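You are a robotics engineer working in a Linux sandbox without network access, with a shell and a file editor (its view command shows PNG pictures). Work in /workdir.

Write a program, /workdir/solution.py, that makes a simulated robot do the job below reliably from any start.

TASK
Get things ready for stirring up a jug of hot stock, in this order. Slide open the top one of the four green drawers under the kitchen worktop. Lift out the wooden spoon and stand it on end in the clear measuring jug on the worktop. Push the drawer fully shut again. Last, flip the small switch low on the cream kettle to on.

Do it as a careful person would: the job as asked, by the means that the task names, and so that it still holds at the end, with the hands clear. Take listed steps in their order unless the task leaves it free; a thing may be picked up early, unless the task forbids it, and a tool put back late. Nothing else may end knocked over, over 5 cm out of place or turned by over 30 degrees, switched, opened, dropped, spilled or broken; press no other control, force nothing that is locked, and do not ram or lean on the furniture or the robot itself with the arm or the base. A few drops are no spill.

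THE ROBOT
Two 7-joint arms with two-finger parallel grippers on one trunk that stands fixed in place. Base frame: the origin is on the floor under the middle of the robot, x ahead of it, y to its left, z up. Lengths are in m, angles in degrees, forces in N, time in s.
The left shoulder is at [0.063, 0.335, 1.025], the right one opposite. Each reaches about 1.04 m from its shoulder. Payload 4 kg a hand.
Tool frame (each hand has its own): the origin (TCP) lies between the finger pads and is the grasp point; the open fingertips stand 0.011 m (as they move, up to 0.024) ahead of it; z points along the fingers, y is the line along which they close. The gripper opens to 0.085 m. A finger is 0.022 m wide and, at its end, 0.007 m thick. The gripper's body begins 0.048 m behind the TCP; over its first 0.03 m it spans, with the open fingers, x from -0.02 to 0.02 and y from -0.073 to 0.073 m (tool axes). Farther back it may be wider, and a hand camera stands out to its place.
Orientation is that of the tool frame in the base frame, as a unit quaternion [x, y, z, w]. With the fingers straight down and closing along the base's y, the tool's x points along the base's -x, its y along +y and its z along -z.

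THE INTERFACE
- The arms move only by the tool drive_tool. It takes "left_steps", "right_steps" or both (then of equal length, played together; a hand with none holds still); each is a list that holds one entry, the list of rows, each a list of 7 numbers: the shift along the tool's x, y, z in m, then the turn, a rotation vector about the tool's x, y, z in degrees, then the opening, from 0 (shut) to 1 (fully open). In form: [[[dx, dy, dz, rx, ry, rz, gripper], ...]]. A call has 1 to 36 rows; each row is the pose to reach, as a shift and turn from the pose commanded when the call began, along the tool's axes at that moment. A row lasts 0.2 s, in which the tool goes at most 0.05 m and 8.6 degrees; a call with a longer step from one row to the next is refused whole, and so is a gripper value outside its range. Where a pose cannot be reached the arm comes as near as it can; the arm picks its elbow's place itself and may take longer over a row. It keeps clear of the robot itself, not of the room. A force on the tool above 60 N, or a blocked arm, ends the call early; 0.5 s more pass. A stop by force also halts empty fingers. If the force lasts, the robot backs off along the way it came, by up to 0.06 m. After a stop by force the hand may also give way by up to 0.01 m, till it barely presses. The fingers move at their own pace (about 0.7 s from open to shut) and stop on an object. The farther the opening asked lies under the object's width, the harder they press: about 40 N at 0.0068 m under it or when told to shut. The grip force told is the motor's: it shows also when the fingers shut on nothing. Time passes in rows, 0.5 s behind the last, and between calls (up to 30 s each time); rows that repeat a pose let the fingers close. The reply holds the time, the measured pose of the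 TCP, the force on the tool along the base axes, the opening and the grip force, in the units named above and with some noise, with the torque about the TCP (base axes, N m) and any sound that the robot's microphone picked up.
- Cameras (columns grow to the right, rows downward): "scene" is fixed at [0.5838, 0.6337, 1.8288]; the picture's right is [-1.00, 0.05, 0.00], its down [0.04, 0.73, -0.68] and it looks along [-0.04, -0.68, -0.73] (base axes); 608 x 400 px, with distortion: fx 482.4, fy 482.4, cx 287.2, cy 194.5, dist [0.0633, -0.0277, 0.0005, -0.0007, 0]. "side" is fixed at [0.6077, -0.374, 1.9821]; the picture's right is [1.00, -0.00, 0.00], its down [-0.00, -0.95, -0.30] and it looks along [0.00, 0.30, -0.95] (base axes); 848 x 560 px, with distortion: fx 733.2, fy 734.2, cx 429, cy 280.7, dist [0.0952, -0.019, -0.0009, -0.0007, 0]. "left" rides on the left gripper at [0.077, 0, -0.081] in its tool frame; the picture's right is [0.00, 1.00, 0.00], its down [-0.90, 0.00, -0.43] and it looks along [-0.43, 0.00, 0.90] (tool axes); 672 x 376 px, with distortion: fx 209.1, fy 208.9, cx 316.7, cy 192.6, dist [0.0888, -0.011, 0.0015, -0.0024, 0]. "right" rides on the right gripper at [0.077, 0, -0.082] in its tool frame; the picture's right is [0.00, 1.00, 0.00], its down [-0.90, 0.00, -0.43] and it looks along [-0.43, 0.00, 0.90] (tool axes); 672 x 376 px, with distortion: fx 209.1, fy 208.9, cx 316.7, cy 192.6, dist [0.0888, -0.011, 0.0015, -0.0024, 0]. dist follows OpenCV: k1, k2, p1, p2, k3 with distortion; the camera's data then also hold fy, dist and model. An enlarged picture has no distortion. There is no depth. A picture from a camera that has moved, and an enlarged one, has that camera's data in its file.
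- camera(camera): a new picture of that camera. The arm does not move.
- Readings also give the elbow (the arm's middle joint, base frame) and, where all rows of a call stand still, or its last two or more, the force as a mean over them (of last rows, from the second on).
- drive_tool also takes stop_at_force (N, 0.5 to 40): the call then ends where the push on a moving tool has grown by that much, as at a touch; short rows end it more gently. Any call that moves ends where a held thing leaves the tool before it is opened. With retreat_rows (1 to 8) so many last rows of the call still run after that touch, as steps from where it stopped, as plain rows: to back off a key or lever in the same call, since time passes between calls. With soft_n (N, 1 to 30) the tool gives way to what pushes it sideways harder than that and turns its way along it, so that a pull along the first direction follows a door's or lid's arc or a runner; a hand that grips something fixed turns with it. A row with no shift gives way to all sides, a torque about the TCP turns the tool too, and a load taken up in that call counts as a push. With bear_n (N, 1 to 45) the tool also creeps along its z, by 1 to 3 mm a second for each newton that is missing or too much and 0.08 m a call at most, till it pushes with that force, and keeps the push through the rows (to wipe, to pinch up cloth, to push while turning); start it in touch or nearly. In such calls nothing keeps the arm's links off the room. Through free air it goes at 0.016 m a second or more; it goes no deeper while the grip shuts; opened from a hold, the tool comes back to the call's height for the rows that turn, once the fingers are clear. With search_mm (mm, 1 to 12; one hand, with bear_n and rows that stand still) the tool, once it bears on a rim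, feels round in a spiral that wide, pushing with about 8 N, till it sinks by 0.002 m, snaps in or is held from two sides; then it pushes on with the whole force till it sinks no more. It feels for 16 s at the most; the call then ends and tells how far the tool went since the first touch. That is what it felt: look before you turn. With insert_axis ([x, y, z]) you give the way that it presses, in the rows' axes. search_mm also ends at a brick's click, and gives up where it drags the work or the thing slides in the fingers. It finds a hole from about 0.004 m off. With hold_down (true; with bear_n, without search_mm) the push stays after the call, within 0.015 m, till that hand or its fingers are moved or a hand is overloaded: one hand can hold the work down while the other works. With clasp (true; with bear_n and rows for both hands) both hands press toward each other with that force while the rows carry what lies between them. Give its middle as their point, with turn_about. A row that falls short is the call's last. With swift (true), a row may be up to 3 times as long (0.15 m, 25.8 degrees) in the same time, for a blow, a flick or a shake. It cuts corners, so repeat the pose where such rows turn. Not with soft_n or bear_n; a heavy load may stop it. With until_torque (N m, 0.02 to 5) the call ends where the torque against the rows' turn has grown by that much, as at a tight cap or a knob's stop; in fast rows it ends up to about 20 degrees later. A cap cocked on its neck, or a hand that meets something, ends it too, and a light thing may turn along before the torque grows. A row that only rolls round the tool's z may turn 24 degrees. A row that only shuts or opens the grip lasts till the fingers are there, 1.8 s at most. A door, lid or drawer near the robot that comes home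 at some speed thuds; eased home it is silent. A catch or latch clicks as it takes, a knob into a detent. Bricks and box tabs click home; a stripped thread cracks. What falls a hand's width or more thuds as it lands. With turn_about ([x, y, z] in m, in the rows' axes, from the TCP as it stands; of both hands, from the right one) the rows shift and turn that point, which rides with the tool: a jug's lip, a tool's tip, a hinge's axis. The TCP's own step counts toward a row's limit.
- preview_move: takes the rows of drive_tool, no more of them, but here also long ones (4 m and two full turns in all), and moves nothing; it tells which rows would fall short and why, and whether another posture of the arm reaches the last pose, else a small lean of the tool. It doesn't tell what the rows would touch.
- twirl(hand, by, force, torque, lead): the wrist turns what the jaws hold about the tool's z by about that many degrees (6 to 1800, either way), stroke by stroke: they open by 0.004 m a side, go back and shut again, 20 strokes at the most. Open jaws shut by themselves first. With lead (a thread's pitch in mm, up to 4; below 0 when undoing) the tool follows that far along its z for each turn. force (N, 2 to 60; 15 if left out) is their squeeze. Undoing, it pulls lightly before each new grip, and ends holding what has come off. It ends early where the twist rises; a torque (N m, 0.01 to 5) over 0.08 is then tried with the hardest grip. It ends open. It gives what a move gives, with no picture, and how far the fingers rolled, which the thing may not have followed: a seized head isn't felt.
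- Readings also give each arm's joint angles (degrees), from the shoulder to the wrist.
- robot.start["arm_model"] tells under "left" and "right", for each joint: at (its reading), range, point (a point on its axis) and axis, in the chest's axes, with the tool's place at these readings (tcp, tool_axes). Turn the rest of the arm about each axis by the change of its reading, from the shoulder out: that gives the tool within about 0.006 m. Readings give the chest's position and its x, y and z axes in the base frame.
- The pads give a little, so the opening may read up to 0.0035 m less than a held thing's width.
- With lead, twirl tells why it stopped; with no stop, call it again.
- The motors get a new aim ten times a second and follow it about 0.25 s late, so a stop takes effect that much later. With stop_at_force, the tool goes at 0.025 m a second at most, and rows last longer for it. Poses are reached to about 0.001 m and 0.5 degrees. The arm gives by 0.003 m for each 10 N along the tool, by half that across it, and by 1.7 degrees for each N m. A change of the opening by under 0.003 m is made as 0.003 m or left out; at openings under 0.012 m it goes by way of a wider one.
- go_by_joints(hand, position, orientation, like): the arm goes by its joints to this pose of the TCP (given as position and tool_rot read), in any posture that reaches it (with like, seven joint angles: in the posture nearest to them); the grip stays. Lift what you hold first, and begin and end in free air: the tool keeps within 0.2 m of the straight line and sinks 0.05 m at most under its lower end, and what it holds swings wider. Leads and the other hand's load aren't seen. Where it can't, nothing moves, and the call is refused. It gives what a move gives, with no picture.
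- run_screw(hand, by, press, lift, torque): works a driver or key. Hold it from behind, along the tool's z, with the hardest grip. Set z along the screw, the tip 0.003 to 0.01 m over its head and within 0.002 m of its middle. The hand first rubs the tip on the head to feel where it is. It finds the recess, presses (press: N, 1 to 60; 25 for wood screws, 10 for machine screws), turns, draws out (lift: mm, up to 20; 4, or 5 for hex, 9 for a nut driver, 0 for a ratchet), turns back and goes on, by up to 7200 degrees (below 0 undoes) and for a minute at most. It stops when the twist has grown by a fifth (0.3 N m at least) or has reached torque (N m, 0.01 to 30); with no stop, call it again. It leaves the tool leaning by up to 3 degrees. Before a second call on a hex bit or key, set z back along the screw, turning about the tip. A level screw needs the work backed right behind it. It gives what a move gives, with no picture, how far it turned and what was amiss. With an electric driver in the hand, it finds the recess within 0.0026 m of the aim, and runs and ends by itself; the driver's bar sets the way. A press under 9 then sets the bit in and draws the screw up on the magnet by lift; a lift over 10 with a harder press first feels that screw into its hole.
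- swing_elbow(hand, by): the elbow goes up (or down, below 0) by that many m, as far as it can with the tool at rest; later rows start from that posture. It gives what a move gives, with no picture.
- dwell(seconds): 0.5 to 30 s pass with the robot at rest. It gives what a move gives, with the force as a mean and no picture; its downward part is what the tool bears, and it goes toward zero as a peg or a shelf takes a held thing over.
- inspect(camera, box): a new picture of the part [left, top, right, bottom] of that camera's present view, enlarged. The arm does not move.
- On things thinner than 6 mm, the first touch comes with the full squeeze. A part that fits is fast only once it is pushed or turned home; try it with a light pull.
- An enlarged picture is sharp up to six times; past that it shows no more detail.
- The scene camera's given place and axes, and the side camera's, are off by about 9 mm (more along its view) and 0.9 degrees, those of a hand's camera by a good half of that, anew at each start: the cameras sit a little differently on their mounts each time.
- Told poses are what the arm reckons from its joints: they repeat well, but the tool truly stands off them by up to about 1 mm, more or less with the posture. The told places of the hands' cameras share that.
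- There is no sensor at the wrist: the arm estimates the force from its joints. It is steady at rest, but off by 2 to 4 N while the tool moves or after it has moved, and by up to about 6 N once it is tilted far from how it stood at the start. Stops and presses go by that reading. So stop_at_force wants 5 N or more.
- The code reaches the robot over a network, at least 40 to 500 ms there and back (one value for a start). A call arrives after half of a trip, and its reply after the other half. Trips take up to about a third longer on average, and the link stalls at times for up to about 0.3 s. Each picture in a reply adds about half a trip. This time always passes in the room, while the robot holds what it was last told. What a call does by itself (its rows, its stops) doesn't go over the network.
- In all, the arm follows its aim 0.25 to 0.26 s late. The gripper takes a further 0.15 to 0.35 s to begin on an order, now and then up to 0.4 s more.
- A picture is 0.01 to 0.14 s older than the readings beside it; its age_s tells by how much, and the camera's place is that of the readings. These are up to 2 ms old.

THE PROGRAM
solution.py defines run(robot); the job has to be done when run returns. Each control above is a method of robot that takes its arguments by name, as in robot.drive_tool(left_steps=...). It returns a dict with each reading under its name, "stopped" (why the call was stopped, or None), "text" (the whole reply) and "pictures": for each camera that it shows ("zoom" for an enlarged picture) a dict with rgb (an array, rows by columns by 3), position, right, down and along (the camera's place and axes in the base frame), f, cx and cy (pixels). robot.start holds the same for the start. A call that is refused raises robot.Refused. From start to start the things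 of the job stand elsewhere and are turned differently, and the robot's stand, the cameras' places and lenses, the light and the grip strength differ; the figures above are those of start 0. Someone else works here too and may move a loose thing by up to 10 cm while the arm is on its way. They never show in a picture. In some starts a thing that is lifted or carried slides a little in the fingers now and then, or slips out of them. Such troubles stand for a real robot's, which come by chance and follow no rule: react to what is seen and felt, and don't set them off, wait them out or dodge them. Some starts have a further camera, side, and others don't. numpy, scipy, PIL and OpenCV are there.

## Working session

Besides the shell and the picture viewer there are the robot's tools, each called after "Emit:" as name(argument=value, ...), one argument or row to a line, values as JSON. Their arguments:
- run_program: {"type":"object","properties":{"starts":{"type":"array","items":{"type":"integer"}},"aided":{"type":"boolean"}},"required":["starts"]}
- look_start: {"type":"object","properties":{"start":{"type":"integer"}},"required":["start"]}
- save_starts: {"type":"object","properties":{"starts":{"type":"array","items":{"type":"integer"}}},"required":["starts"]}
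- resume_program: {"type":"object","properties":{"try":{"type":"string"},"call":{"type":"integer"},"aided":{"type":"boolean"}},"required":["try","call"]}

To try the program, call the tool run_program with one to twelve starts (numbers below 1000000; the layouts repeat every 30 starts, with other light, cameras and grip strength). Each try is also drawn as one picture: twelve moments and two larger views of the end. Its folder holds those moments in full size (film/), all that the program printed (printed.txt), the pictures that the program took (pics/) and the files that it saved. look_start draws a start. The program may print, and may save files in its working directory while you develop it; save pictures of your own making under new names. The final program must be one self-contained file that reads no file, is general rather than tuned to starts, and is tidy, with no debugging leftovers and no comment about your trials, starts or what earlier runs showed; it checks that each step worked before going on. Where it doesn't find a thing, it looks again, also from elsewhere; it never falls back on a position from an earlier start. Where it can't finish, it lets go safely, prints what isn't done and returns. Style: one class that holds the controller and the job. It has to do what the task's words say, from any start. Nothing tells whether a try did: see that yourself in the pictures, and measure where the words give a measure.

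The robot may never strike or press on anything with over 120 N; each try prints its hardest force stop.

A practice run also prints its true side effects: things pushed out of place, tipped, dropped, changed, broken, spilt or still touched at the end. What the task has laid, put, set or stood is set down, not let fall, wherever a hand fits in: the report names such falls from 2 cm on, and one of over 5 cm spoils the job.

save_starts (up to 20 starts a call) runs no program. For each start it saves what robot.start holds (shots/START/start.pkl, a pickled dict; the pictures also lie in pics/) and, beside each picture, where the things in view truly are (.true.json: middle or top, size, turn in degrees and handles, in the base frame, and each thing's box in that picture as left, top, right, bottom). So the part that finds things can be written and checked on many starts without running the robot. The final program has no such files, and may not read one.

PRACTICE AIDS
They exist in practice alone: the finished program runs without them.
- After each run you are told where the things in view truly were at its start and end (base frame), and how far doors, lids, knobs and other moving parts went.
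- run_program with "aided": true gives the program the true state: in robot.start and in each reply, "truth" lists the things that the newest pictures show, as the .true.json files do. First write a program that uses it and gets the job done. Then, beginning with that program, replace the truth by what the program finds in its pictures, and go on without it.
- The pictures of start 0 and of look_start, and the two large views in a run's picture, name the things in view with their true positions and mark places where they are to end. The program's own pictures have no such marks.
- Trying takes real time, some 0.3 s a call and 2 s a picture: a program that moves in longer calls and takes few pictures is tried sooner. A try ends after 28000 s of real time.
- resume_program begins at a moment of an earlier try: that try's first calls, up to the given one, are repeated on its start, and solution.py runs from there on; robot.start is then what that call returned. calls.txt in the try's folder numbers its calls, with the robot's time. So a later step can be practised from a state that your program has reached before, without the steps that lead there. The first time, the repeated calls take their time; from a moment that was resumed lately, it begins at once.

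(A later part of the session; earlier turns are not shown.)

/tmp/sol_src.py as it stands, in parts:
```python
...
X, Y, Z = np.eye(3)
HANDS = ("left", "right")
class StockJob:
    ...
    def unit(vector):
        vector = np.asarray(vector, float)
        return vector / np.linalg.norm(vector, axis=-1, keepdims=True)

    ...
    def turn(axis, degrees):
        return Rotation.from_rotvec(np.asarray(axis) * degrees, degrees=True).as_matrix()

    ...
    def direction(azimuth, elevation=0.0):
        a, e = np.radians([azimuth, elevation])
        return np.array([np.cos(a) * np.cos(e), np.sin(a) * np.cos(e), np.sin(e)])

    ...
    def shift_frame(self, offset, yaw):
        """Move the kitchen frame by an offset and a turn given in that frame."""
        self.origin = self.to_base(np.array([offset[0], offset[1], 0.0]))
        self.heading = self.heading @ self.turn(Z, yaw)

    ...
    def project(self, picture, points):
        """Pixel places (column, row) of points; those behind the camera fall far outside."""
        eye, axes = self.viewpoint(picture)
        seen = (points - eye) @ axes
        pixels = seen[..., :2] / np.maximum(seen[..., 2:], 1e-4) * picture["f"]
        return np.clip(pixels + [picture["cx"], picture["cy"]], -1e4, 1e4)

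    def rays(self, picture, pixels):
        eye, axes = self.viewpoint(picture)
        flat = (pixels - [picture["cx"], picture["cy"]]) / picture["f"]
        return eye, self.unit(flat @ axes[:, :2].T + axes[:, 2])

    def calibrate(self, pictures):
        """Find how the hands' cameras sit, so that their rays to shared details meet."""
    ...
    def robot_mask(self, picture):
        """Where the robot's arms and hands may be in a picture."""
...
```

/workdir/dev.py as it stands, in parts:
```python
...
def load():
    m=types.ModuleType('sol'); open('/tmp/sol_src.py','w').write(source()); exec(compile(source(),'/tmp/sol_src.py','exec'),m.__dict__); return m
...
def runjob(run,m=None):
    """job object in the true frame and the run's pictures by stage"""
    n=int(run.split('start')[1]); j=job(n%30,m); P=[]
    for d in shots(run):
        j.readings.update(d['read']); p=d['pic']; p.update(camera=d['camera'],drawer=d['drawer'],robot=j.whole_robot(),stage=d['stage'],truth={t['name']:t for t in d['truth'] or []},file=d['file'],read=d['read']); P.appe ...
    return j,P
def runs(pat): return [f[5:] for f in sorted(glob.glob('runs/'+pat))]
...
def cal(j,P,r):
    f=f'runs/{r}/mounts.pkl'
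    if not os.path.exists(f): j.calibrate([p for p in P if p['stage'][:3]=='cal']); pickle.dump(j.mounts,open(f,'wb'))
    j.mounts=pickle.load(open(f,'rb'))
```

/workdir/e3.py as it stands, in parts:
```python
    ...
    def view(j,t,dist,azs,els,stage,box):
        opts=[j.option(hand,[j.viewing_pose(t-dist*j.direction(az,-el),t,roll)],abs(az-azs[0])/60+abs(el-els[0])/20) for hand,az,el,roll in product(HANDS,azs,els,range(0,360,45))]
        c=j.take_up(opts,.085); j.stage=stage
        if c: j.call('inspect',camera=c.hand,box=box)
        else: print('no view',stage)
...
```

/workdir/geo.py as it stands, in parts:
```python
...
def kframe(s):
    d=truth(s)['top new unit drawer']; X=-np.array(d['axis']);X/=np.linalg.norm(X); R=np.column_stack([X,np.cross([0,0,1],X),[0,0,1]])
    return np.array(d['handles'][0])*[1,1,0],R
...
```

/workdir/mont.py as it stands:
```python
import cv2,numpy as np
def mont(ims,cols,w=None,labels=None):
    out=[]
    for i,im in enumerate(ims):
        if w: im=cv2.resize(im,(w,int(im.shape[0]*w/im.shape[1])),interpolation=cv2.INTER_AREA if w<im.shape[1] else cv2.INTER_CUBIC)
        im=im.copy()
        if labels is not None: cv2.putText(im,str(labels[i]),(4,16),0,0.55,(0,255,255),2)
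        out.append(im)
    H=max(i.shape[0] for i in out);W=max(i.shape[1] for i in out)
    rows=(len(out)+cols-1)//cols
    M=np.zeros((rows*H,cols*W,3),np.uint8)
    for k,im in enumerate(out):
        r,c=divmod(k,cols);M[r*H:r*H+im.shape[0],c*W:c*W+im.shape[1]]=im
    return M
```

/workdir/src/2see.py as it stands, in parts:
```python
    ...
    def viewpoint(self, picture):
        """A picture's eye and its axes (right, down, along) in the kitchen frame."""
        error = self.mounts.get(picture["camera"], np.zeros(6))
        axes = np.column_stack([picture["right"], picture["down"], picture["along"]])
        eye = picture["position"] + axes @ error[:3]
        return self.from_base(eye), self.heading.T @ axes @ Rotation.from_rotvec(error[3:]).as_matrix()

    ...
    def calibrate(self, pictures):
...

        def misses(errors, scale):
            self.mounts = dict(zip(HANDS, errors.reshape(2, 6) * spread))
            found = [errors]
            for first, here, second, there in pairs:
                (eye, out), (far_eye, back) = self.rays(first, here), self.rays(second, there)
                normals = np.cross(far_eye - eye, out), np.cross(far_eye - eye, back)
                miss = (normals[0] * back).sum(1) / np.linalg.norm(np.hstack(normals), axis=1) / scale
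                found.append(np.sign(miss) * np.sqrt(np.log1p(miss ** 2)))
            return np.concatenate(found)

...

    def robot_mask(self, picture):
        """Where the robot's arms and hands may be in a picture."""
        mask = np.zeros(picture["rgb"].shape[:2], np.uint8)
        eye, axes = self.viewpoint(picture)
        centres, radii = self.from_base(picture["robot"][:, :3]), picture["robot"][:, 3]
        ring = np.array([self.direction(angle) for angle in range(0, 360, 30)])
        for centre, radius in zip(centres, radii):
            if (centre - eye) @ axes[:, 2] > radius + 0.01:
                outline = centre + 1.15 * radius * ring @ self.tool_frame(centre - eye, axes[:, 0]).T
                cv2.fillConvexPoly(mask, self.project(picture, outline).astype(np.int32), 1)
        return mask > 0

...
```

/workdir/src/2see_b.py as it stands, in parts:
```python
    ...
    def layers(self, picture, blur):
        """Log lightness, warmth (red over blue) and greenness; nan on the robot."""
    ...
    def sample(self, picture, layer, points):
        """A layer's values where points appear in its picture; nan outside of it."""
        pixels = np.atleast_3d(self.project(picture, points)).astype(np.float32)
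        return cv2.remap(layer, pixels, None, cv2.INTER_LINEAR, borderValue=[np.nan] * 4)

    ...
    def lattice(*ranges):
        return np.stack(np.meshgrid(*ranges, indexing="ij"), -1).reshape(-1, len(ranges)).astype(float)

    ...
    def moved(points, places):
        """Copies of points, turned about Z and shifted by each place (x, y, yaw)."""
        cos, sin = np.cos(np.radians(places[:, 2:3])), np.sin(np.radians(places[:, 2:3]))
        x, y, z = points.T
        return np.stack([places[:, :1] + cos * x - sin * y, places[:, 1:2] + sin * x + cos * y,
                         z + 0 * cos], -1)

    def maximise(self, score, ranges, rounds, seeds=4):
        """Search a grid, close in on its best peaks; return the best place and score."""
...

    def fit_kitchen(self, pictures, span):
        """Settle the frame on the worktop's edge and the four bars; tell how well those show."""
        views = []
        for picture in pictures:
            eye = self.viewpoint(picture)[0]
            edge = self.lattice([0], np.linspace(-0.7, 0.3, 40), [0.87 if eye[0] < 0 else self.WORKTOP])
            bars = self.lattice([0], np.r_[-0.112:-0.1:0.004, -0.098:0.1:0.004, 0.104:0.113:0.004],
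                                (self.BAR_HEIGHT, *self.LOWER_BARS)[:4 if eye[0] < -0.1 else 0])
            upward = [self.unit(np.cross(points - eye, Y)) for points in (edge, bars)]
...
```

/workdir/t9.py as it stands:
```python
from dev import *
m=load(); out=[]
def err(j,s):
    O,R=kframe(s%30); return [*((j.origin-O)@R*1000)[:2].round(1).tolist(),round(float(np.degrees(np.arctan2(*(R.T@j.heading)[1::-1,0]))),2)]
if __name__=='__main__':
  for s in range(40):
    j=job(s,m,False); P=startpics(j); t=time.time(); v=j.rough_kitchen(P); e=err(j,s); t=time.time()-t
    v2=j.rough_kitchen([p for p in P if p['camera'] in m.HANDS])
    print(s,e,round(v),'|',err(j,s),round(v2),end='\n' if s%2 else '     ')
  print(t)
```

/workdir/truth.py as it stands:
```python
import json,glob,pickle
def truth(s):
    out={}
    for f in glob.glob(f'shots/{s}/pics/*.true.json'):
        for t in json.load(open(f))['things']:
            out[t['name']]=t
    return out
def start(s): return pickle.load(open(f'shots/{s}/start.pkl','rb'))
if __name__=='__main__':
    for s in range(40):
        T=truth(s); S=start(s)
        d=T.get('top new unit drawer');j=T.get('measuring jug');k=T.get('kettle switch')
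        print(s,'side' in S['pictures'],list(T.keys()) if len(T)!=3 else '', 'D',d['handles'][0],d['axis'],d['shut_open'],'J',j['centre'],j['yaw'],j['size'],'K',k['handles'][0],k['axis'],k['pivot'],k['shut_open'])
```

```bash
cd /workdir && python -c "
from geo import *
for s in (16,17,24,29,5,0,3,9,20):
    O,R=kframe(s); T=truth(s); k=(np.array(T['kettle switch']['handles'][0])-O)@R; p=(np.array(T['kettle switch']['pivot'])-O)@R; jg=(np.array(T['measuring jug']['centre'])-O)@R
    print(s,T['top new unit drawer']['axis'],k.round(4),p.round(4),jg.round(4),np.degrees(np.arctan2(k[1],k[0])-np.arctan2(-.217,.177)).round(2))
"
```

```text
16 [-1.0, 0.0, 0.0] [ 0.177 -0.217  0.952] [ 0.205 -0.183  0.948] [ 0.067 -0.275  0.982] -0.0
17 [-1.0, 0.0, 0.0] [ 0.177 -0.217  0.952] [ 0.205 -0.183  0.948] [ 0.067 -0.275  0.982] -0.0
24 [-0.71, 0.71, 0.0] [ 0.1761 -0.2171  0.952 ] [ 0.2051 -0.1838  0.948 ] [ 0.0665 -0.2758  0.982 ] -0.16
29 [-0.71, -0.71, 0.0] [ 0.1761 -0.2171  0.952 ] [ 0.2051 -0.1838  0.948 ] [ 0.0665 -0.2758  0.982 ] -0.16
5 [-0.71, -0.71, 0.0] [ 0.1768 -0.2164  0.952 ] [ 0.2058 -0.1831  0.948 ] [ 0.0672 -0.2751  0.982 ] 0.05
0 [-1.0, 0.0, 0.0] [ 0.177 -0.217  0.952] [ 0.205 -0.183  0.948] [ 0.067 -0.275  0.982] 0.0
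3 [-1.0, 0.0, 0.0] [ 0.177 -0.217  0.952] [ 0.205 -0.183  0.948] [ 0.067 -0.275  0.982] 0.0
9 [-0.71, 0.71, 0.0] [ 0.1768 -0.2178  0.952 ] [ 0.2051 -0.1838  0.948 ] [ 0.0665 -0.2758  0.982 ] -0.14
20 [-0.71, -0.71, 0.0] [ 0.1768 -0.2164  0.952 ] [ 0.2058 -0.1831  0.948 ] [ 0.0672 -0.2751  0.982 ] 0.05
```

```bash
cd /workdir && cat > t13.py <<'EOF'
from dev import *
m=load(); np.set_printoptions(precision=2,suppress=True,linewidth=150)
for r in runs('011_*')[:3]:
    j,P=runjob(r,m); j.calibrate([p for p in P if p['stage'][:3]=='cal']); fit,pairs,sp=j.dbg
    C=np.linalg.inv(fit.jac.T@fit.jac); u=np.repeat([1000,57.3],3)
    print(r,'n',sum(len(p[1]) for p in pairs),'nfev',fit.nfev,fit.status); print(fit.x.reshape(2,6)*sp*u); print(np.sqrt(np.diag(C)).reshape(2,6)*sp*u)
    print([(a['stage'][3:],c['stage'][3:],len(b)) for a,b,c,d in pairs if len(b)>40])
EOF
python t13.py
```

```text
011_start16 n 1839 nfev 7 2
[[ 2.62  1.03  1.37 -0.03 -0.14  0.45]
 [ 1.68  2.79 12.94 -0.29 -0.18  0.2 ]]
[[0.21 0.35 1.08 0.03 0.03 0.06]
 [0.23 0.38 1.14 0.03 0.03 0.05]]
[('l0', 'l1', 94), ('l0', 'l2', 102), ('l0', 'l3', 112), ('l0', 'r0', 80), ('l0', 'r1', 59), ('l0', 'r2', 77), ('l0', 'r3', 42), ('l2', 'l3', 64), ('l2', 'r0', 43), ('l2', 'r1', 44), ('l2', 'r2', 59), ('l2', 'r3', 41), ('l3', 'r0', 69), ('l3', 'r1', 110), ('l3', 'r2', 71), ('l3', 'r3', 52), ('r0', 'r1', 109), ('r0', 'r2', 133), ('r0', 'r3', 143), ('r1', 'r2', 75), ('r1', 'r3', 54), ('r2', 'r3', 87)]
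011_start17 n 1960 nfev 7 2
[[-1.37 -0.34 -2.2   0.    0.62  0.32]
 [ 6.46  1.45 -8.63 -0.25  0.26 -0.43]]
[[0.21 0.33 1.04 0.02 0.03 0.06]
 [0.28 0.38 1.09 0.03 0.03 0.05]]
[('l0', 'l1', 70), ('l0', 'l2', 86), ('l0', 'l3', 128), ('l0', 'r0', 61), ('l0', 'r1', 62), ('l0', 'r2', 51), ('l1', 'l3', 57), ('l2', 'l3', 96), ('l2', 'r1', 60), ('l2', 'r2', 148), ('l2', 'r3', 42), ('l3', 'r0', 106), ('l3', 'r1', 164), ('l3', 'r2', 108), ('l3', 'r3', 64), ('r0', 'r1', 112), ('r0', 'r2', 73), ('r0', 'r3', 98), ('r1', 'r2', 53), ('r1', 'r3', 50), ('r2', 'r3', 70)]
011_start24 n 1966 nfev 7 2
[[-4.91  3.7   6.97 -0.14  0.13 -0.24]
 [-0.65 -2.23  1.69 -0.34 -0.4  -0.21]]
[[0.2  0.34 0.88 0.03 0.03 0.07]
 [0.25 0.31 0.9  0.02 0.03 0.07]]
[('l0', 'l1', 133), ('l0', 'l2', 197), ('l0', 'l3', 200), ('l0', 'r1', 56), ('l0', 'r2', 42), ('l1', 'l2', 71), ('l1', 'l3', 83), ('l2', 'l3', 135), ('l2', 'r0', 53), ('l2', 'r2', 63), ('l3', 'r0', 49), ('l3', 'r1', 77), ('l3', 'r2', 65), ('r0', 'r1', 108), ('r0', 'r2', 132), ('r0', 'r3', 106), ('r1', 'r2', 90), ('r1', 'r3', 64), ('r2', 'r3', 55)]
```

```bash
cd /workdir && cat > t14.py <<'EOF'
from dev import *
from itertools import combinations
m=load(); np.set_printoptions(precision=2,suppress=True,linewidth=150)
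sift=cv2.SIFT_create(1500,contrastThreshold=.015); bf=cv2.BFMatcher(); clouds={}
for r in runs('011_*'):
    j,P=runjob(r,m); cal(j,P,r); D=[]; pts=[]; codes=[]
    for p in P:
        if p['stage'][:3] in('cal',):
            k,c=sift.detectAndCompute(cv2.cvtColor(p['rgb'],cv2.COLOR_RGB2GRAY),np.uint8(~j.robot_mask(p))); D.append((p,np.array([q.pt for q in k])-.25,np.sqrt(c)))
    for (a,ka,ca),(b,kb,cb) in combinations(D,2):
        L=np.array([(x.queryIdx,x.trainIdx) for x,y in bf.knnMatch(ca,cb,k=2) if x.distance<.75*y.distance])
        if len(L)<5: continue
        e1,d1=j.rays(a,ka[L[:,0]]); e2,d2=j.rays(b,kb[L[:,1]]); n=np.cross(d1,d2); nn=(n*n).sum(1)
        t1=(np.cross(e2-e1,d2)*n).sum(1)/nn; t2=(np.cross(e2-e1,d1)*n).sum(1)/nn
        A=e1+t1[:,None]*d1; B=e2+t2[:,None]*d2; ok=(np.linalg.norm(A-B,axis=1)<.001)&(nn>.06)&(t1<1)&(t1>.2)
        pts.append((A+B)[ok]/2); codes.append(ca[L[ok,0]])
    pts=np.vstack(pts); clouds[r]=pts,np.vstack(codes)
    on=np.abs(pts[:,2]-.91)<.005; co=np.linalg.lstsq(np.c_[pts[on,:2]-[.13,-.22],np.ones(on.sum())],pts[on,2],rcond=None)[0]
    print(r,len(pts),on.sum(),'tilt',np.degrees(co[:2]),'z',co[2].round(4), 'chest',np.array(P[0]['read']['chest axes'])[0]*57.3)
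R=list(clouds)
for a,b in combinations(R,2):
    L=np.array([(x.queryIdx,x.trainIdx) for x in bf.match(clouds[a][1],clouds[b][1])]); A=clouds[a][0][L[:,0]]; B=clouds[b][0][L[:,1]]
    ok=np.linalg.norm(A-B,axis=1)<.008; A,B=A[ok],B[ok]
    if len(A)<10: continue
    rot,_=Rotation.align_vectors(B-B.mean(0),A-A.mean(0)); print(a[4:],b[4:],len(A),rot.as_rotvec(degrees=True),(B-A).mean(0)*1000,A.std(0))
EOF
python t14.py
```

```text
011_start16 567 372 tilt [0.01 0.36] z 0.9092 chest [57.3  0.   0. ]
011_start17 827 537 tilt [-0.07 -0.13] z 0.9086 chest [57.3  0.   0. ]
011_start24 570 350 tilt [ 0.   -0.23] z 0.909 chest [57.3  0.   0. ]
011_start29 396 228 tilt [0.06 0.12] z 0.9086 chest [57.3   0.    0.01]
011_start5 321 178 tilt [-0.02  0.32] z 0.9081 chest [57.3   0.   -0.01]
start16 start17 351 [-0.41  0.01  0.51] [-0.25 -0.58 -1.52] [0.13 0.13 0.06]
start16 start24 187 [-0.5   0.08  0.57] [-0.52 -0.84 -1.39] [0.15 0.13 0.07]
start16 start29 166 [-0.2   0.    0.17] [-0.78 -1.26 -0.68] [0.12 0.1  0.07]
start16 start5 186 [-0.04 -0.04  0.25] [-0.4   0.43 -0.69] [0.15 0.14 0.07]
start17 start24 320 [-0.03  0.14  0.07] [-0.35 -0.62  0.06] [0.12 0.12 0.07]
start17 start29 281 [ 0.33 -0.1  -0.35] [-0.46 -1.71  0.71] [0.1  0.09 0.07]
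start17 start5 276 [ 0.48 -0.13 -0.24] [-0.17  0.53  0.79] [0.12 0.12 0.07]
start24 start29 179 [ 0.48 -0.13 -0.3 ] [-0.1  -0.99  0.03] [0.11 0.18 0.07]
start24 start5 124 [ 0.75 -0.21 -0.3 ] [-0.38  0.9  -0.  ] [0.13 0.18 0.07]
start29 start5 124 [ 0.15 -0.01 -0.04] [-0.12  2.09  0.1 ] [0.15 0.19 0.07]
```

```bash
cd /workdir && python - <<'EOF'
s=open('src/2see.py').read()
old=s[s.index("        def misses(errors, scale):"):s.index("    def robot_mask")]
new='''        def gaps(errors):
            """By what angles the rays miss each other, and how far over the worktop."""
            self.mounts = dict(zip(HANDS, errors.reshape(2, 6) * spread))
            misses, heights = [], []
            for first, here, second, there in pairs:
                (eye, out), (far_eye, back) = self.rays(first, here), self.rays(second, there)
                normals, square = (np.cross(far_eye - eye, out), np.cross(far_eye - eye, back)), np.cross(out, back)
                misses.append((normals[0] * back).sum(1) / np.linalg.norm(np.hstack(normals), axis=1))
                depth = (normals[1] * square).sum(1) / (square ** 2).sum(1)
                heights.append(eye[2] + depth * out[:, 2] - self.WORKTOP)
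            return np.concatenate(misses), np.concatenate(heights)

        def costs(errors, scale, level):
            misses, heights = gaps(errors)
            residuals = np.r_[misses / scale, heights[level] / scale]
            return np.r_[errors, np.sign(residuals) * np.sqrt(np.log1p(residuals ** 2))]

        errors, level = np.zeros(12), []
        for scale in (0.01, 0.004, 0.0015, 0.0015):
            errors = least_squares(costs, errors, args=(scale, level), max_nfev=15).x
            misses, heights = gaps(errors)
            level = (np.abs(misses) < 0.003) & (np.abs(heights) < 0.004) & (scale < 0.002)

'''
open('src/2see.py','w').write(s.replace(old,new))
EOF
rm runs/011_*/mounts.pkl; time python t14.py
```

```text
011_start16 566 371 tilt [0.03 0.22] z 0.9093 chest [57.3  0.   0. ]
011_start17 826 534 tilt [-0.05  0.06] z 0.9092 chest [57.3  0.   0. ]
011_start24 565 351 tilt [-0.04 -0.13] z 0.9093 chest [57.3  0.   0. ]
011_start29 382 229 tilt [-0.05  0.09] z 0.9091 chest [57.3   0.    0.01]
011_start5 310 173 tilt [-0.07  0.24] z 0.9084 chest [57.3   0.   -0.01]
start16 start17 353 [-0.12  0.09  0.39] [-0.19 -1.   -0.59] [0.12 0.12 0.06]
start16 start24 181 [-0.42  0.22  0.43] [-0.54 -0.88 -0.73] [0.15 0.13 0.07]
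start16 start29 167 [-0.19  0.03  0.11] [-1.2  -1.48 -0.14] [0.11 0.09 0.07]
start16 start5 185 [0.03 0.03 0.29] [-0.49  0.35 -0.46] [0.14 0.14 0.06]
start17 start24 307 [-0.18  0.17  0.07] [-0.46 -0.29 -0.  ] [0.12 0.12 0.07]
start17 start29 268 [ 0.01 -0.12 -0.31] [-0.93 -1.2   0.43] [0.11 0.09 0.07]
start17 start5 267 [ 0.21 -0.12 -0.16] [-0.45  1.06  0.21] [0.11 0.12 0.07]
start24 start29 164 [ 0.4  -0.19 -0.21] [-0.28 -0.94  0.12] [0.12 0.17 0.07]
start24 start5 122 [ 0.57 -0.16 -0.17] [-0.35  1.04 -0.08] [0.13 0.18 0.07]
start29 start5 119 [ 0.05  0.11 -0.05] [ 0.02  2.28 -0.02] [0.15 0.19 0.07]
real	0m58.953s
user	0m42.949s
sys	0m2.036s
```

```bash
cd /workdir && python - <<'EOF'
s=open('src/2see.py').read()
old=s[s.index("            residuals = np.r_[misses / scale"):s.index("        errors, level = np.zeros(12)")]
new='''            return np.r_[errors, np.sign(misses) * np.sqrt(np.log1p((misses / scale) ** 2)),
                         3 * np.tanh(heights[level] / 0.003)]

'''
open('src/2see.py','w').write(s.replace(old,new).replace("3 * np.tanh","6 * np.tanh"))
EOF
rm runs/011_*/mounts.pkl; time python t14.py
```

```text
011_start16 546 369 tilt [0.08 0.18] z 0.9094 chest [57.3  0.   0. ]
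011_start17 793 514 tilt [0.  0.1] z 0.9093 chest [57.3  0.   0. ]
011_start24 555 342 tilt [-0.04 -0.1 ] z 0.9095 chest [57.3  0.   0. ]
011_start29 376 231 tilt [-0.11  0.06] z 0.9094 chest [57.3   0.    0.01]
011_start5 294 161 tilt [-0.22  0.22] z 0.9086 chest [57.3   0.   -0.01]
start16 start17 340 [-0.05  0.09  0.26] [ 0.02 -0.89 -0.41] [0.1  0.11 0.06]
start16 start24 180 [-0.42  0.4   0.34] [-0.36 -1.03 -0.61] [0.13 0.11 0.07]
start16 start29 170 [-0.26  0.18 -0.08] [-0.88 -1.91 -0.06] [0.1  0.08 0.07]
start16 start5 173 [0.05 0.2  0.29] [-0.51  0.3  -0.42] [0.13 0.12 0.06]
start17 start24 320 [-0.2   0.22  0.12] [-0.52 -0.4   0.01] [0.11 0.11 0.07]
start17 start29 262 [ 0.03 -0.13 -0.22] [-1.   -1.68  0.29] [0.1  0.09 0.07]
start17 start5 251 [ 0.18 -0.04  0.03] [-0.69  0.97  0.1 ] [0.1  0.11 0.07]
start24 start29 153 [ 0.46 -0.26 -0.2 ] [-0.33 -1.06  0.1 ] [0.11 0.16 0.07]
start24 start5 121 [ 0.5  -0.08 -0.1 ] [-0.18  0.95 -0.14] [0.13 0.18 0.07]
start29 start5 113 [-0.04  0.16  0.03] [-0.08  2.62  0.04] [0.15 0.18 0.07]
real	0m47.647s
user	0m41.762s
sys	0m1.546s
```

```bash
cd /workdir && sed -i 's/6 \* np.tanh/3 * np.tanh/' src/2see.py && python - <<'EOF'
s=open('src/2see_b.py').read()
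old=s[s.index("    def fit_kitchen"):]
new='''    def bar_shown(self, picture, light, places, height):
        """How well a bright bar of a handle's length shows at each place, up to 1."""
        along = np.r_[-0.113:-0.1:0.002, -0.099:0.1:0.004, 0.103:0.114:0.002]
        bar = self.moved(self.lattice([0], along, [height]), places)
        over = self.unit(np.cross(bar - self.viewpoint(picture)[0], Y))
        rows = [self.sample(picture, light, bar + k * over) for k in (-0.009, -0.003, 0.003, 0.009)]
        ridge = np.tanh(np.minimum(rows[1] - rows[0], rows[2] - rows[3]).clip(0) / 0.4)
        return np.nansum(ridge * np.where(np.abs(along) < 0.1, 1, -1), 1) / 50

    def fit_edge(self, pictures):
        """Settle the frame on the edge of the worktop."""
        views = []
        for picture in pictures:
            eye = self.viewpoint(picture)[0]
            edge = self.lattice([0], np.linspace(-0.6, 0.3, 40), [0.87 if eye[0] < 0 else self.WORKTOP])
            light, warmth, _ = self.layers(picture, 0.8)
            views.append((picture, np.exp(light) * warmth, edge, self.unit(np.cross(edge - eye, Y))))

        def score(places):
            total = 0
            for picture, wood, edge, up in views:
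                inner, outer = (self.sample(picture, wood, self.moved(edge + k * up, places))
                                for k in (0.002, -0.002))
                total += np.nansum(np.tanh((inner - outer) / 40) - np.tanh(outer.clip(0) / 100), 1)
            return total

        place, _ = self.maximise(score, (np.arange(-0.05, 0.05, 0.004), [0], np.arange(-4, 4, 0.5)), 4, 3)
        self.shift_frame(place[:2], place[2])

    def fit_bars(self, picture):
        """Slide the frame along the edge onto the four bars; tell how well they show."""
        light = self.layers(picture, 0.8)[0]
        place, shown = self.maximise(
            lambda places: np.mean([self.bar_shown(picture, light, places, height)
                                    for height in (self.BAR_HEIGHT, *self.LOWER_BARS)], 0),
            (np.arange(-0.006, 0.007, 0.003), np.arange(-0.12, 0.12, 0.003), [0]), 2)
        if shown > 0.3:
            self.shift_frame([0, place[1]], 0)
        return shown
'''
open('src/2see_b.py','w').write(s.replace(old,new))
EOF
rm runs/011_*/mounts.pkl; cat > t10.py <<'EOF'
from dev import *
from t9 import err
m=load()
rng=np.random.default_rng(0)
for r in runs('011_*'):
    j,P=runjob(r,m); cal(j,P,r); s=int(r.split('start')[1]); O,H=j.origin.copy(),j.heading.copy(); out=[]
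    for k in range(3):
        j.origin,j.heading=O.copy(),H.copy(); j.shift_frame(rng.uniform(-1,1,2)*[.015,.035],rng.uniform(-2,2))
        t=time.time(); j.fit_edge([p for p in P if p['stage'][:3]=='cal']); v=j.fit_bars([p for p in P if p['stage']=='front'][0]); out.append((err(j,s),round(float(v),2)))
    print(s,out,round(time.time()-t,1))
EOF
python t10.py
```

```text
16 [([0.2, -1.0, -0.27], 0.59), ([0.1, -0.9, -0.26], 0.59), ([0.1, -1.2, -0.26], 0.59)] 0.2
17 [([0.1, 0.1, 0.04], 0.8), ([-0.1, 0.2, 0.04], 0.8), ([0.0, -0.0, 0.04], 0.8)] 0.1
24 [([-2.5, -3.3, 0.18], 0.69), ([-2.5, -3.7, 0.25], 0.69), ([-2.3, -3.1, 0.21], 0.69)] 0.1
29 [([-0.8, 3.1, -0.05], 0.59), ([-0.6, 2.9, -0.05], 0.58), ([-0.6, 2.6, -0.04], 0.58)] 0.2
5 [([-1.2, 4.7, -0.08], 0.52), ([-1.3, 5.0, -0.06], 0.52), ([-1.1, 5.2, -0.09], 0.52)] 0.2
```

```bash
cd /workdir; cat > t11.py <<'EOF'
from dev import *
from mont import mont
import sys
m=load(); X,Y,Z=np.eye(3)
ims=[];lab=[]
def crop(j,p,c,rad,pts,S=440):
    q=j.project(p,c[None])[0]; eye=j.viewpoint(p)[0]; R=p['f']*rad/np.linalg.norm(c-eye); k=S/2/R
    M=np.array([[k,0,S/2-k*q[0]],[0,k,S/2-k*q[1]]]); im=cv2.warpAffine(p['rgb'][...,::-1].copy(),M,(S,S),flags=cv2.INTER_CUBIC)
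    for a in j.project(p,pts)*k+M[:,2]: cv2.circle(im,tuple(np.round(a).astype(int)),1,(0,0,255),-1)
    return im
if __name__=='__main__':
  for r,sts in (('011_start24',('call0','calr1','watch')),('011_start29',('calr1','calr2','calr3'))):
    j,P=runjob(r,m); cal(j,P,r); c=np.array([.067,-.29,.91]); ring=np.array([j.direction(a) for a in range(0,360,20)])
    pts=np.vstack([c+.05*ring,c+.06*ring+.145*Z,c+np.array([[0,.06,.125],[0,.085,.12],[0,.095,.1],[0,.095,.06],[0,.095,.025]])])
    for p in [p for p in P if p['stage'] in sts]:
        ims.append(crop(j,p,c+.075*Z,.12,pts)); lab.append(r[4:]+p['stage'])
  cv2.imwrite('v/a.png',mont(ims,3,None,lab))
EOF
python t11.py
```

```text
(no output)
```

View /workdir/v/a.png

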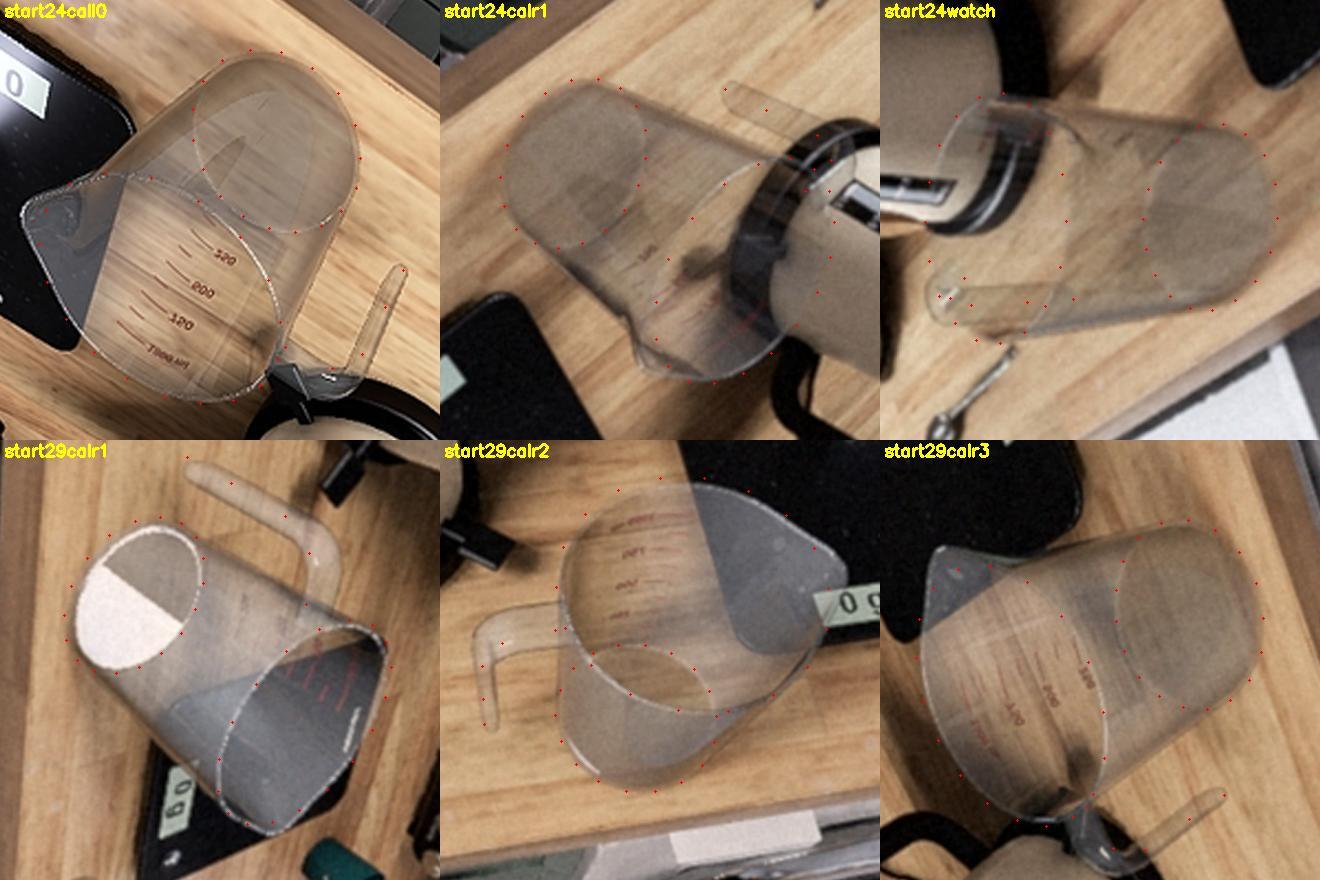

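```bash
cd /workdir && cat > src/2see_c.py <<'EOF'

    # ------------------------------------------------------ jug and kettle

    def edges(self, picture, spread):
        """Twice the angle of a picture's edges, as vectors that are short on faint ones."""
        slopes = np.array([cv2.Sobel(layer, -1, 1, 0) + 1j * cv2.Sobel(layer, -1, 0, 1)
                           for layer in self.layers(picture, 0.8)[:2]])
        power = (np.abs(slopes) ** 2).sum(0)
        doubled = np.nan_to_num((slopes ** 2).sum(0) / (power + 2 * np.nanmedian(power) + 1e-6))
        return cv2.GaussianBlur(np.dstack([doubled.real, doubled.imag]).astype(np.float32), (0, 0), spread)

    def traced(self, picture, edges, curves):
        """How well edges run along curves (one copy for each place tried), from -1 to 1."""
        total, count = 0, 0
        for curve in curves:
            pixels = self.project(picture, curve).astype(np.float32)
            steps = np.diff(pixels, axis=1).view(np.complex64)[..., 0] + 1e-6
            found = cv2.remap(edges, (pixels[:, 1:] + pixels[:, :-1]) / 2, None, cv2.INTER_LINEAR)
            total = total - (found.view(np.complex64)[..., 0] * steps.conj() / steps).real.sum(1)
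            count += steps.shape[1]
        return total / count

    def ring(self, places, radius, height, angles):
        points = np.array([radius * self.direction(angle) + (self.WORKTOP + height) * Z for angle in angles])
        return self.moved(points, places)

    def flanks(self, eye, places, radii, heights):
        """The left and right outline of a round body that stands on the worktop."""
        toward, levels = eye[:2] - places[:, :2], self.WORKTOP + heights
        reach = radii + np.gradient(radii, heights) * (eye[2] - levels)
        aside = np.arccos(np.clip(reach / np.linalg.norm(toward, axis=1, keepdims=True), -1, 1))
        for side in (aside, -aside):
            angles = np.arctan2(toward[:, 1:], toward[:, :1]) + side
            yield np.stack([places[:, :1] + radii * np.cos(angles), places[:, 1:2] + radii * np.sin(angles),
                            levels + 0 * angles], -1)

    def jug_body(self, eye, places):
        heights = np.linspace(0.015, 0.13, 11)
        return [self.ring(places, 0.059, self.JUG_HEIGHT, range(0, 361, 12)),
                self.ring(places, 0.048, 0.002, range(0, 361, 18)),
                *self.flanks(eye, places, 0.048 + 0.076 * heights, heights)]

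    def jug_handle(self, eye, places):
        middle = np.array([[0.064, 0.123], [0.075, 0.122], [0.085, 0.117], [0.091, 0.107]]
                          + [[0.092, height] for height in np.linspace(0.095, 0.04, 6)])
        middle = self.moved(np.insert(middle, 1, 0, 1) + self.WORKTOP * Z, places)
        aside = self.unit(np.cross(np.gradient(middle, axis=1), middle - eye))
        girth = self.moved(Y[None], places * Z)
        aside *= np.hypot(0.004, 0.007 * (aside * girth).sum(-1, keepdims=True))
        lip = np.array([[-0.047, 0.036], [-0.056, 0.023], [-0.065, 0.014], [-0.072, 0.006]])
        lips = [self.moved(np.insert(lip * [1, side], 2, self.WORKTOP + self.JUG_HEIGHT, 1), places)
                for side in (1, -1)]
        return [middle + aside, middle - aside, *lips]

    def match(self, pictures, shape, ranges, spread):
        """The place (x, y, azimuth) where a shape's outline fits the pictures best, and how well."""
        def scorer(blur):
            views = [(picture, self.edges(picture, blur), self.viewpoint(picture)[0]) for picture in pictures]
            return lambda places: np.mean([self.traced(picture, edges, shape(eye, places))
                                           for picture, edges, eye in views], 0)

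        place, _ = self.maximise(scorer(spread), ranges, 1, 6)
        return self.maximise(scorer(1.0), [value + (values[1:2] - values[0]) * np.array([-0.5, 0, 0.5])
                                           if len(values) > 1 else [value] for value, values in zip(place, ranges)], 3, 1)
EOF
cat > t15.py <<'EOF'
from dev import *
m=load(); np.set_printoptions(precision=3,suppress=True,linewidth=150)
for r in runs('011_*'):
    j,P=runjob(r,m); cal(j,P,r); C=[p for p in P if p['stage'][:3]=='cal']; t=time.time()
    pl,v=j.match(C,j.jug_body,(np.arange(.03,.45,.008),np.arange(-.75,.15,.008),[0]),2.5); t=time.time()-t
    _,v2=j.match(C,j.jug_body,(np.arange(.03,.45,.008),np.arange(-.26,.15,.008),[0]),2.5)
    _,v3=j.match(C,j.jug_body,(np.arange(.03,.45,.008),np.arange(-.75,-.32,.008),[0]),2.5)
    ph,vh=j.match(C,j.jug_handle,([pl[0]],[pl[1]],np.arange(0,360,4)),1.5)
    _,vh2=j.match(C,j.jug_handle,([pl[0]],[pl[1]],np.arange(120,420,4)),1.5)
    print(r,pl,np.array([v,v2,v3]),ph[2],np.array([vh,vh2]),round(t,1))
    for p in P:
        if p['stage'][:3] in('cal','wat','sto'):
            q,v=j.match([p],j.jug_body,(np.arange(.03,.2,.005),np.arange(-.42,-.16,.005),[0]),1.5); print(p['stage'],((q[:2]-[.067,-.29])*1000).round().astype(int),round(float(v),2),end='; ')
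    print()
EOF
python t15.py
```

```text
011_start16 [ 0.067 -0.288  0.   ] [0.506 0.119 0.168] 89.0 [0.345 0.12 ] 1.5
call0 [0 2] 0.5; call1 [-1  3] 0.4; call2 [-1  3] 0.52; call3 [-1  1] 0.58; calr0 [-1  0] 0.51; calr1 [0 1] 0.58; calr2 [0 1] 0.53; calr3 [-1  0] 0.5; watch [0 2] 0.46; stood [0 1] 0.41; 
011_start17 [ 0.068 -0.289  0.   ] [0.476 0.134 0.181] 88.75 [0.333 0.129] 1.1
call0 [2 1] 0.45; call1 [3 0] 0.35; call2 [0 3] 0.46; call3 [0 1] 0.57; calr0 [0 1] 0.52; calr1 [1 1] 0.54; calr2 [0 0] 0.51; calr3 [0 0] 0.5; watch [2 0] 0.56; stood [3 0] 0.28; 
011_start24 [ 0.067 -0.291  0.   ] [0.476 0.143 0.116] 92.75 [0.252 0.137] 1.1
call0 [0 0] 0.51; call1 [0 0] 0.56; call2 [-1 -2] 0.44; call3 [-2 -1] 0.53; calr0 [-1 -2] 0.37; calr1 [-1 -1] 0.45; calr2 [ 0 -2] 0.58; calr3 [-1 -2] 0.46; watch [ 0 -1] 0.39; stood [0 0] 0.41; 
011_start29 [ 0.067 -0.289  0.   ] [0.542 0.162 0.138] 89.0 [0.431 0.184] 1.8
call0 [0 2] 0.61; call1 [0 2] 0.54; call2 [1 1] 0.59; call3 [0 2] 0.69; calr0 [-1  0] 0.46; calr1 [ 0 -1] 0.64; calr2 [-1  0] 0.43; calr3 [-1 -1] 0.51; watch [0 0] 0.57; stood [1 0] 0.59; 
011_start5 [ 0.067 -0.288  0.   ] [0.493 0.16  0.174] 89.25 [0.326 0.256] 0.7
call0 [0 3] 0.57; call1 [-1  6] 0.45; call2 [0 3] 0.5; call3 [-2  5] 0.52; calr0 [0 2] 0.51; calr1 [-2  3] 0.58; calr2 [-2  3] 0.44; calr3 [0 1] 0.49; /tmp/sol_src.py:785: RuntimeWarning: invalid value encountered in divide
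  doubled = np.nan_to_num((slopes ** 2).sum(0) / (power + 2 * np.nanmedian(power) + 1e-6))
```

```bash
cd /workdir; cat > t16.py <<'EOF'
from t11 import *
for r,sts in (('011_start24',('call0','calr1','switch')),('011_start29',('calr1','call1','switch'))):
    j,P=runjob(r,m); cal(j,P,r); c=np.array([.252,-.128,.91]); ring=np.array([j.direction(a) for a in range(0,360,20)]); pl=np.array([[.252,-.128,-130]])
    for p in [p for p in P if p['stage'] in sts]:
        eye=j.viewpoint(p)[0]; h=np.linspace(.03,.2,8)
        hd=np.array([[.08,.055],[.1,.055],[.12,.07],[.128,.1],[.128,.15],[.12,.18],[.1,.195],[.07,.195]])
        pts=np.vstack([c+.09*ring,c+.09*ring+.02*Z,c+.061*ring+.21*Z,*[f[0] for f in j.flanks(eye,pl,.081-.095*h,h)],c+hd[:,:1]*j.direction(-70)+hd[:,1:]*Z,[[.177,-.217,.952]]])
        ims.append(crop(j,p,c+.1*Z-.02*Y,.16,pts)); lab.append(r[4:]+p['stage'])
cv2.imwrite('v/a.png',mont(ims,3,None,lab))
EOF
python t16.py
```

```text
(no output)
```

View /workdir/v/a.png

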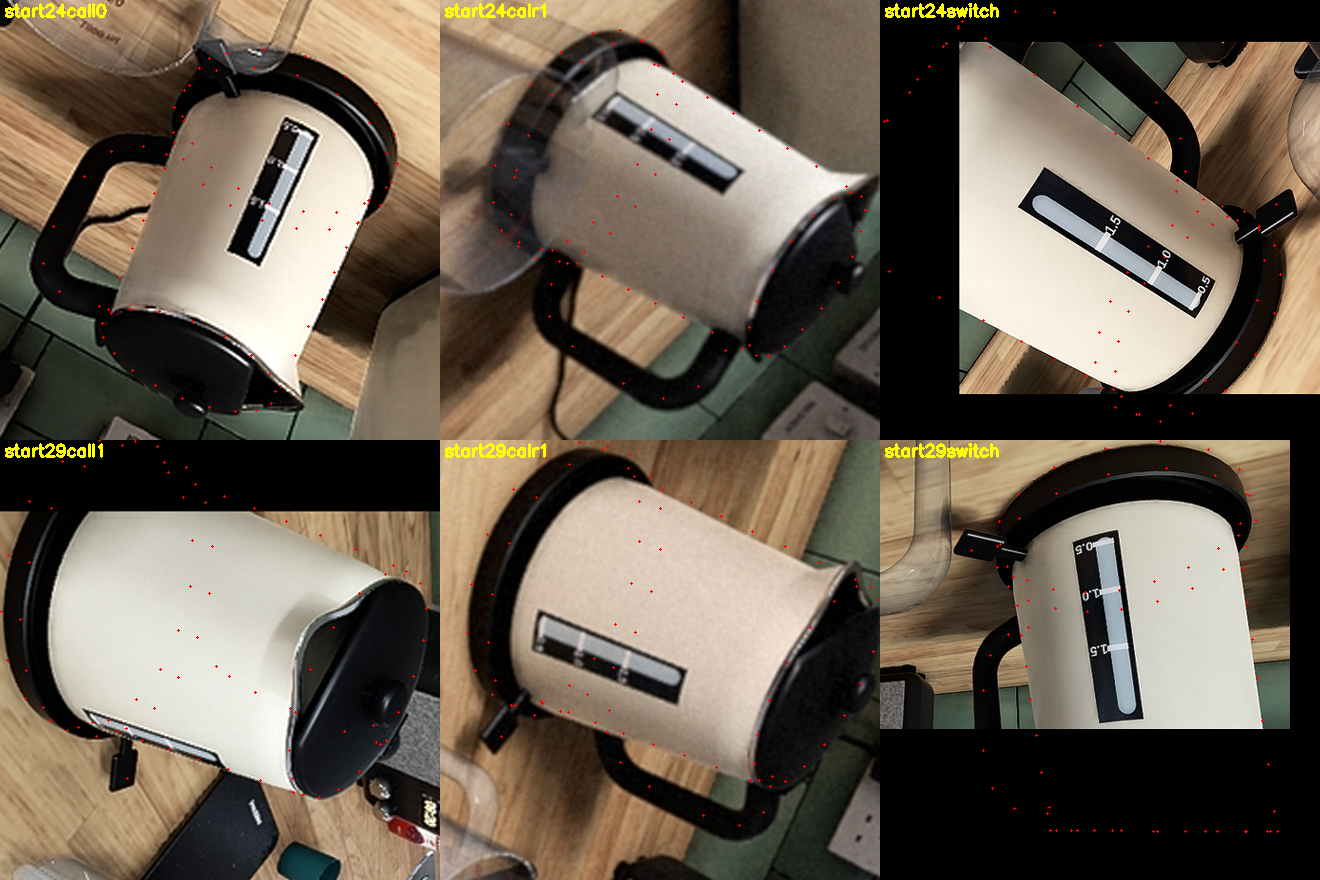

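```bash
cd /workdir && cat > t17.py <<'EOF'
from t11 import *
np.set_printoptions(precision=4,suppress=True,linewidth=150)
V=[]
for r in runs('011_*'):
    j,P=runjob(r,m); cal(j,P,r)
    V+=[(j,p,j.edges(p,1.0),j.viewpoint(p)[0]) for p in P if p['stage'][:3]=='cal']
pl=np.array([[.252,-.128,-130]])
def sc(f,pl=pl): return np.mean([j.traced(p,e,f(j,eye,pl)) for j,p,e,eye in V])
def front(j,eye,pl,r,h,half=80):
    az=np.degrees(np.arctan2(*(eye[:2]-pl[0,:2])[::-1])); return [j.ring(np.array([[*pl[0,:2],az]]),r,h,range(-half,half+1,10))]
def best(name,f,*ranges):
    G=j.lattice(*ranges); v=np.array([sc(lambda j,e,pl:f(j,e,pl,*g)) for g in G]); k=v.argmax(); print(name,G[k],v[k].round(2))
best('base',front,np.arange(.082,.092,.001),[0,.002,.004])
best('cream',front,np.arange(.074,.084,.001),np.arange(.028,.046,.002))
best('lid',lambda j,e,pl,r,h:[j.ring(pl,r,h,range(-10,151,10))],np.arange(.056,.066,.001),np.arange(.2,.226,.003))
for h0 in (.06,.11,.16): best('flank%.2f'%h0,lambda j,e,pl,r:list(j.flanks(e,pl,r-.1*np.linspace(-.02,.02,5),h0+np.linspace(-.02,.02,5))),np.arange(.058,.084,.001))
def hd(j,e,pl,a,r,w):
    mid=j.moved(np.array([r*j.direction(a)+(.91+z)*Z for z in np.linspace(.09,.16,8)]),pl); s=j.unit(np.cross(Z,mid-e)); return [mid+w*s,mid-w*s]
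best('handle',hd,np.arange(54,68,2),np.arange(.12,.14,.003),[.008,.01,.012])
def win(j,e,pl,a,w):
    return [j.moved(np.array([(.083-.1*z)*j.direction(a+s*np.degrees(w/(.083-.1*z)))+(.91+z)*Z for z in np.linspace(.06,.14,8)]),pl) for s in (1,-1)]
best('window',win,np.arange(-40,-20,1),[.009,.011,.012,.013,.014])
EOF
python t17.py 2>/dev/null; cat > t18.py <<'EOF'
from t11 import *
for r in ('011_start24','011_start29','011_start16'):
    j,P=runjob(r,m); cal(j,P,r); pl=np.array([[.252,-.128,-130]])
    S=[p for p in P if p['stage'] in('switch','pressing','switched')]
    for p in (S[0],S[1],S[-2],S[-1]):
        a=p['truth'].get('kettle switch',{}).get('now',0)
        box=np.array([[x,y,z] for x in (.028,.056) for y in (-.012,.012) for z in (.004,)])
        pts=j.moved(box@j.turn(Y,a).T+[.072,0,.948],pl)[0]
        ims.append(crop(j,p,np.array([.18,-.213,.948]),.04,pts,330)); lab.append(r[9:]+p['stage']+str(a))
cv2.imwrite('v/a.png',mont(ims,4,None,lab))
EOF
python t18.py
```

```text
base [0.089 0.   ] 0.77
cream [0.078 0.03 ] 0.85
lid [0.06  0.212] 0.51
flank0.06 [0.076] 0.73
flank0.11 [0.07] 0.65
flank0.16 [0.065] 0.54
handle [58.     0.123  0.01 ] 0.7
window [-40.      0.012] 0.8
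```

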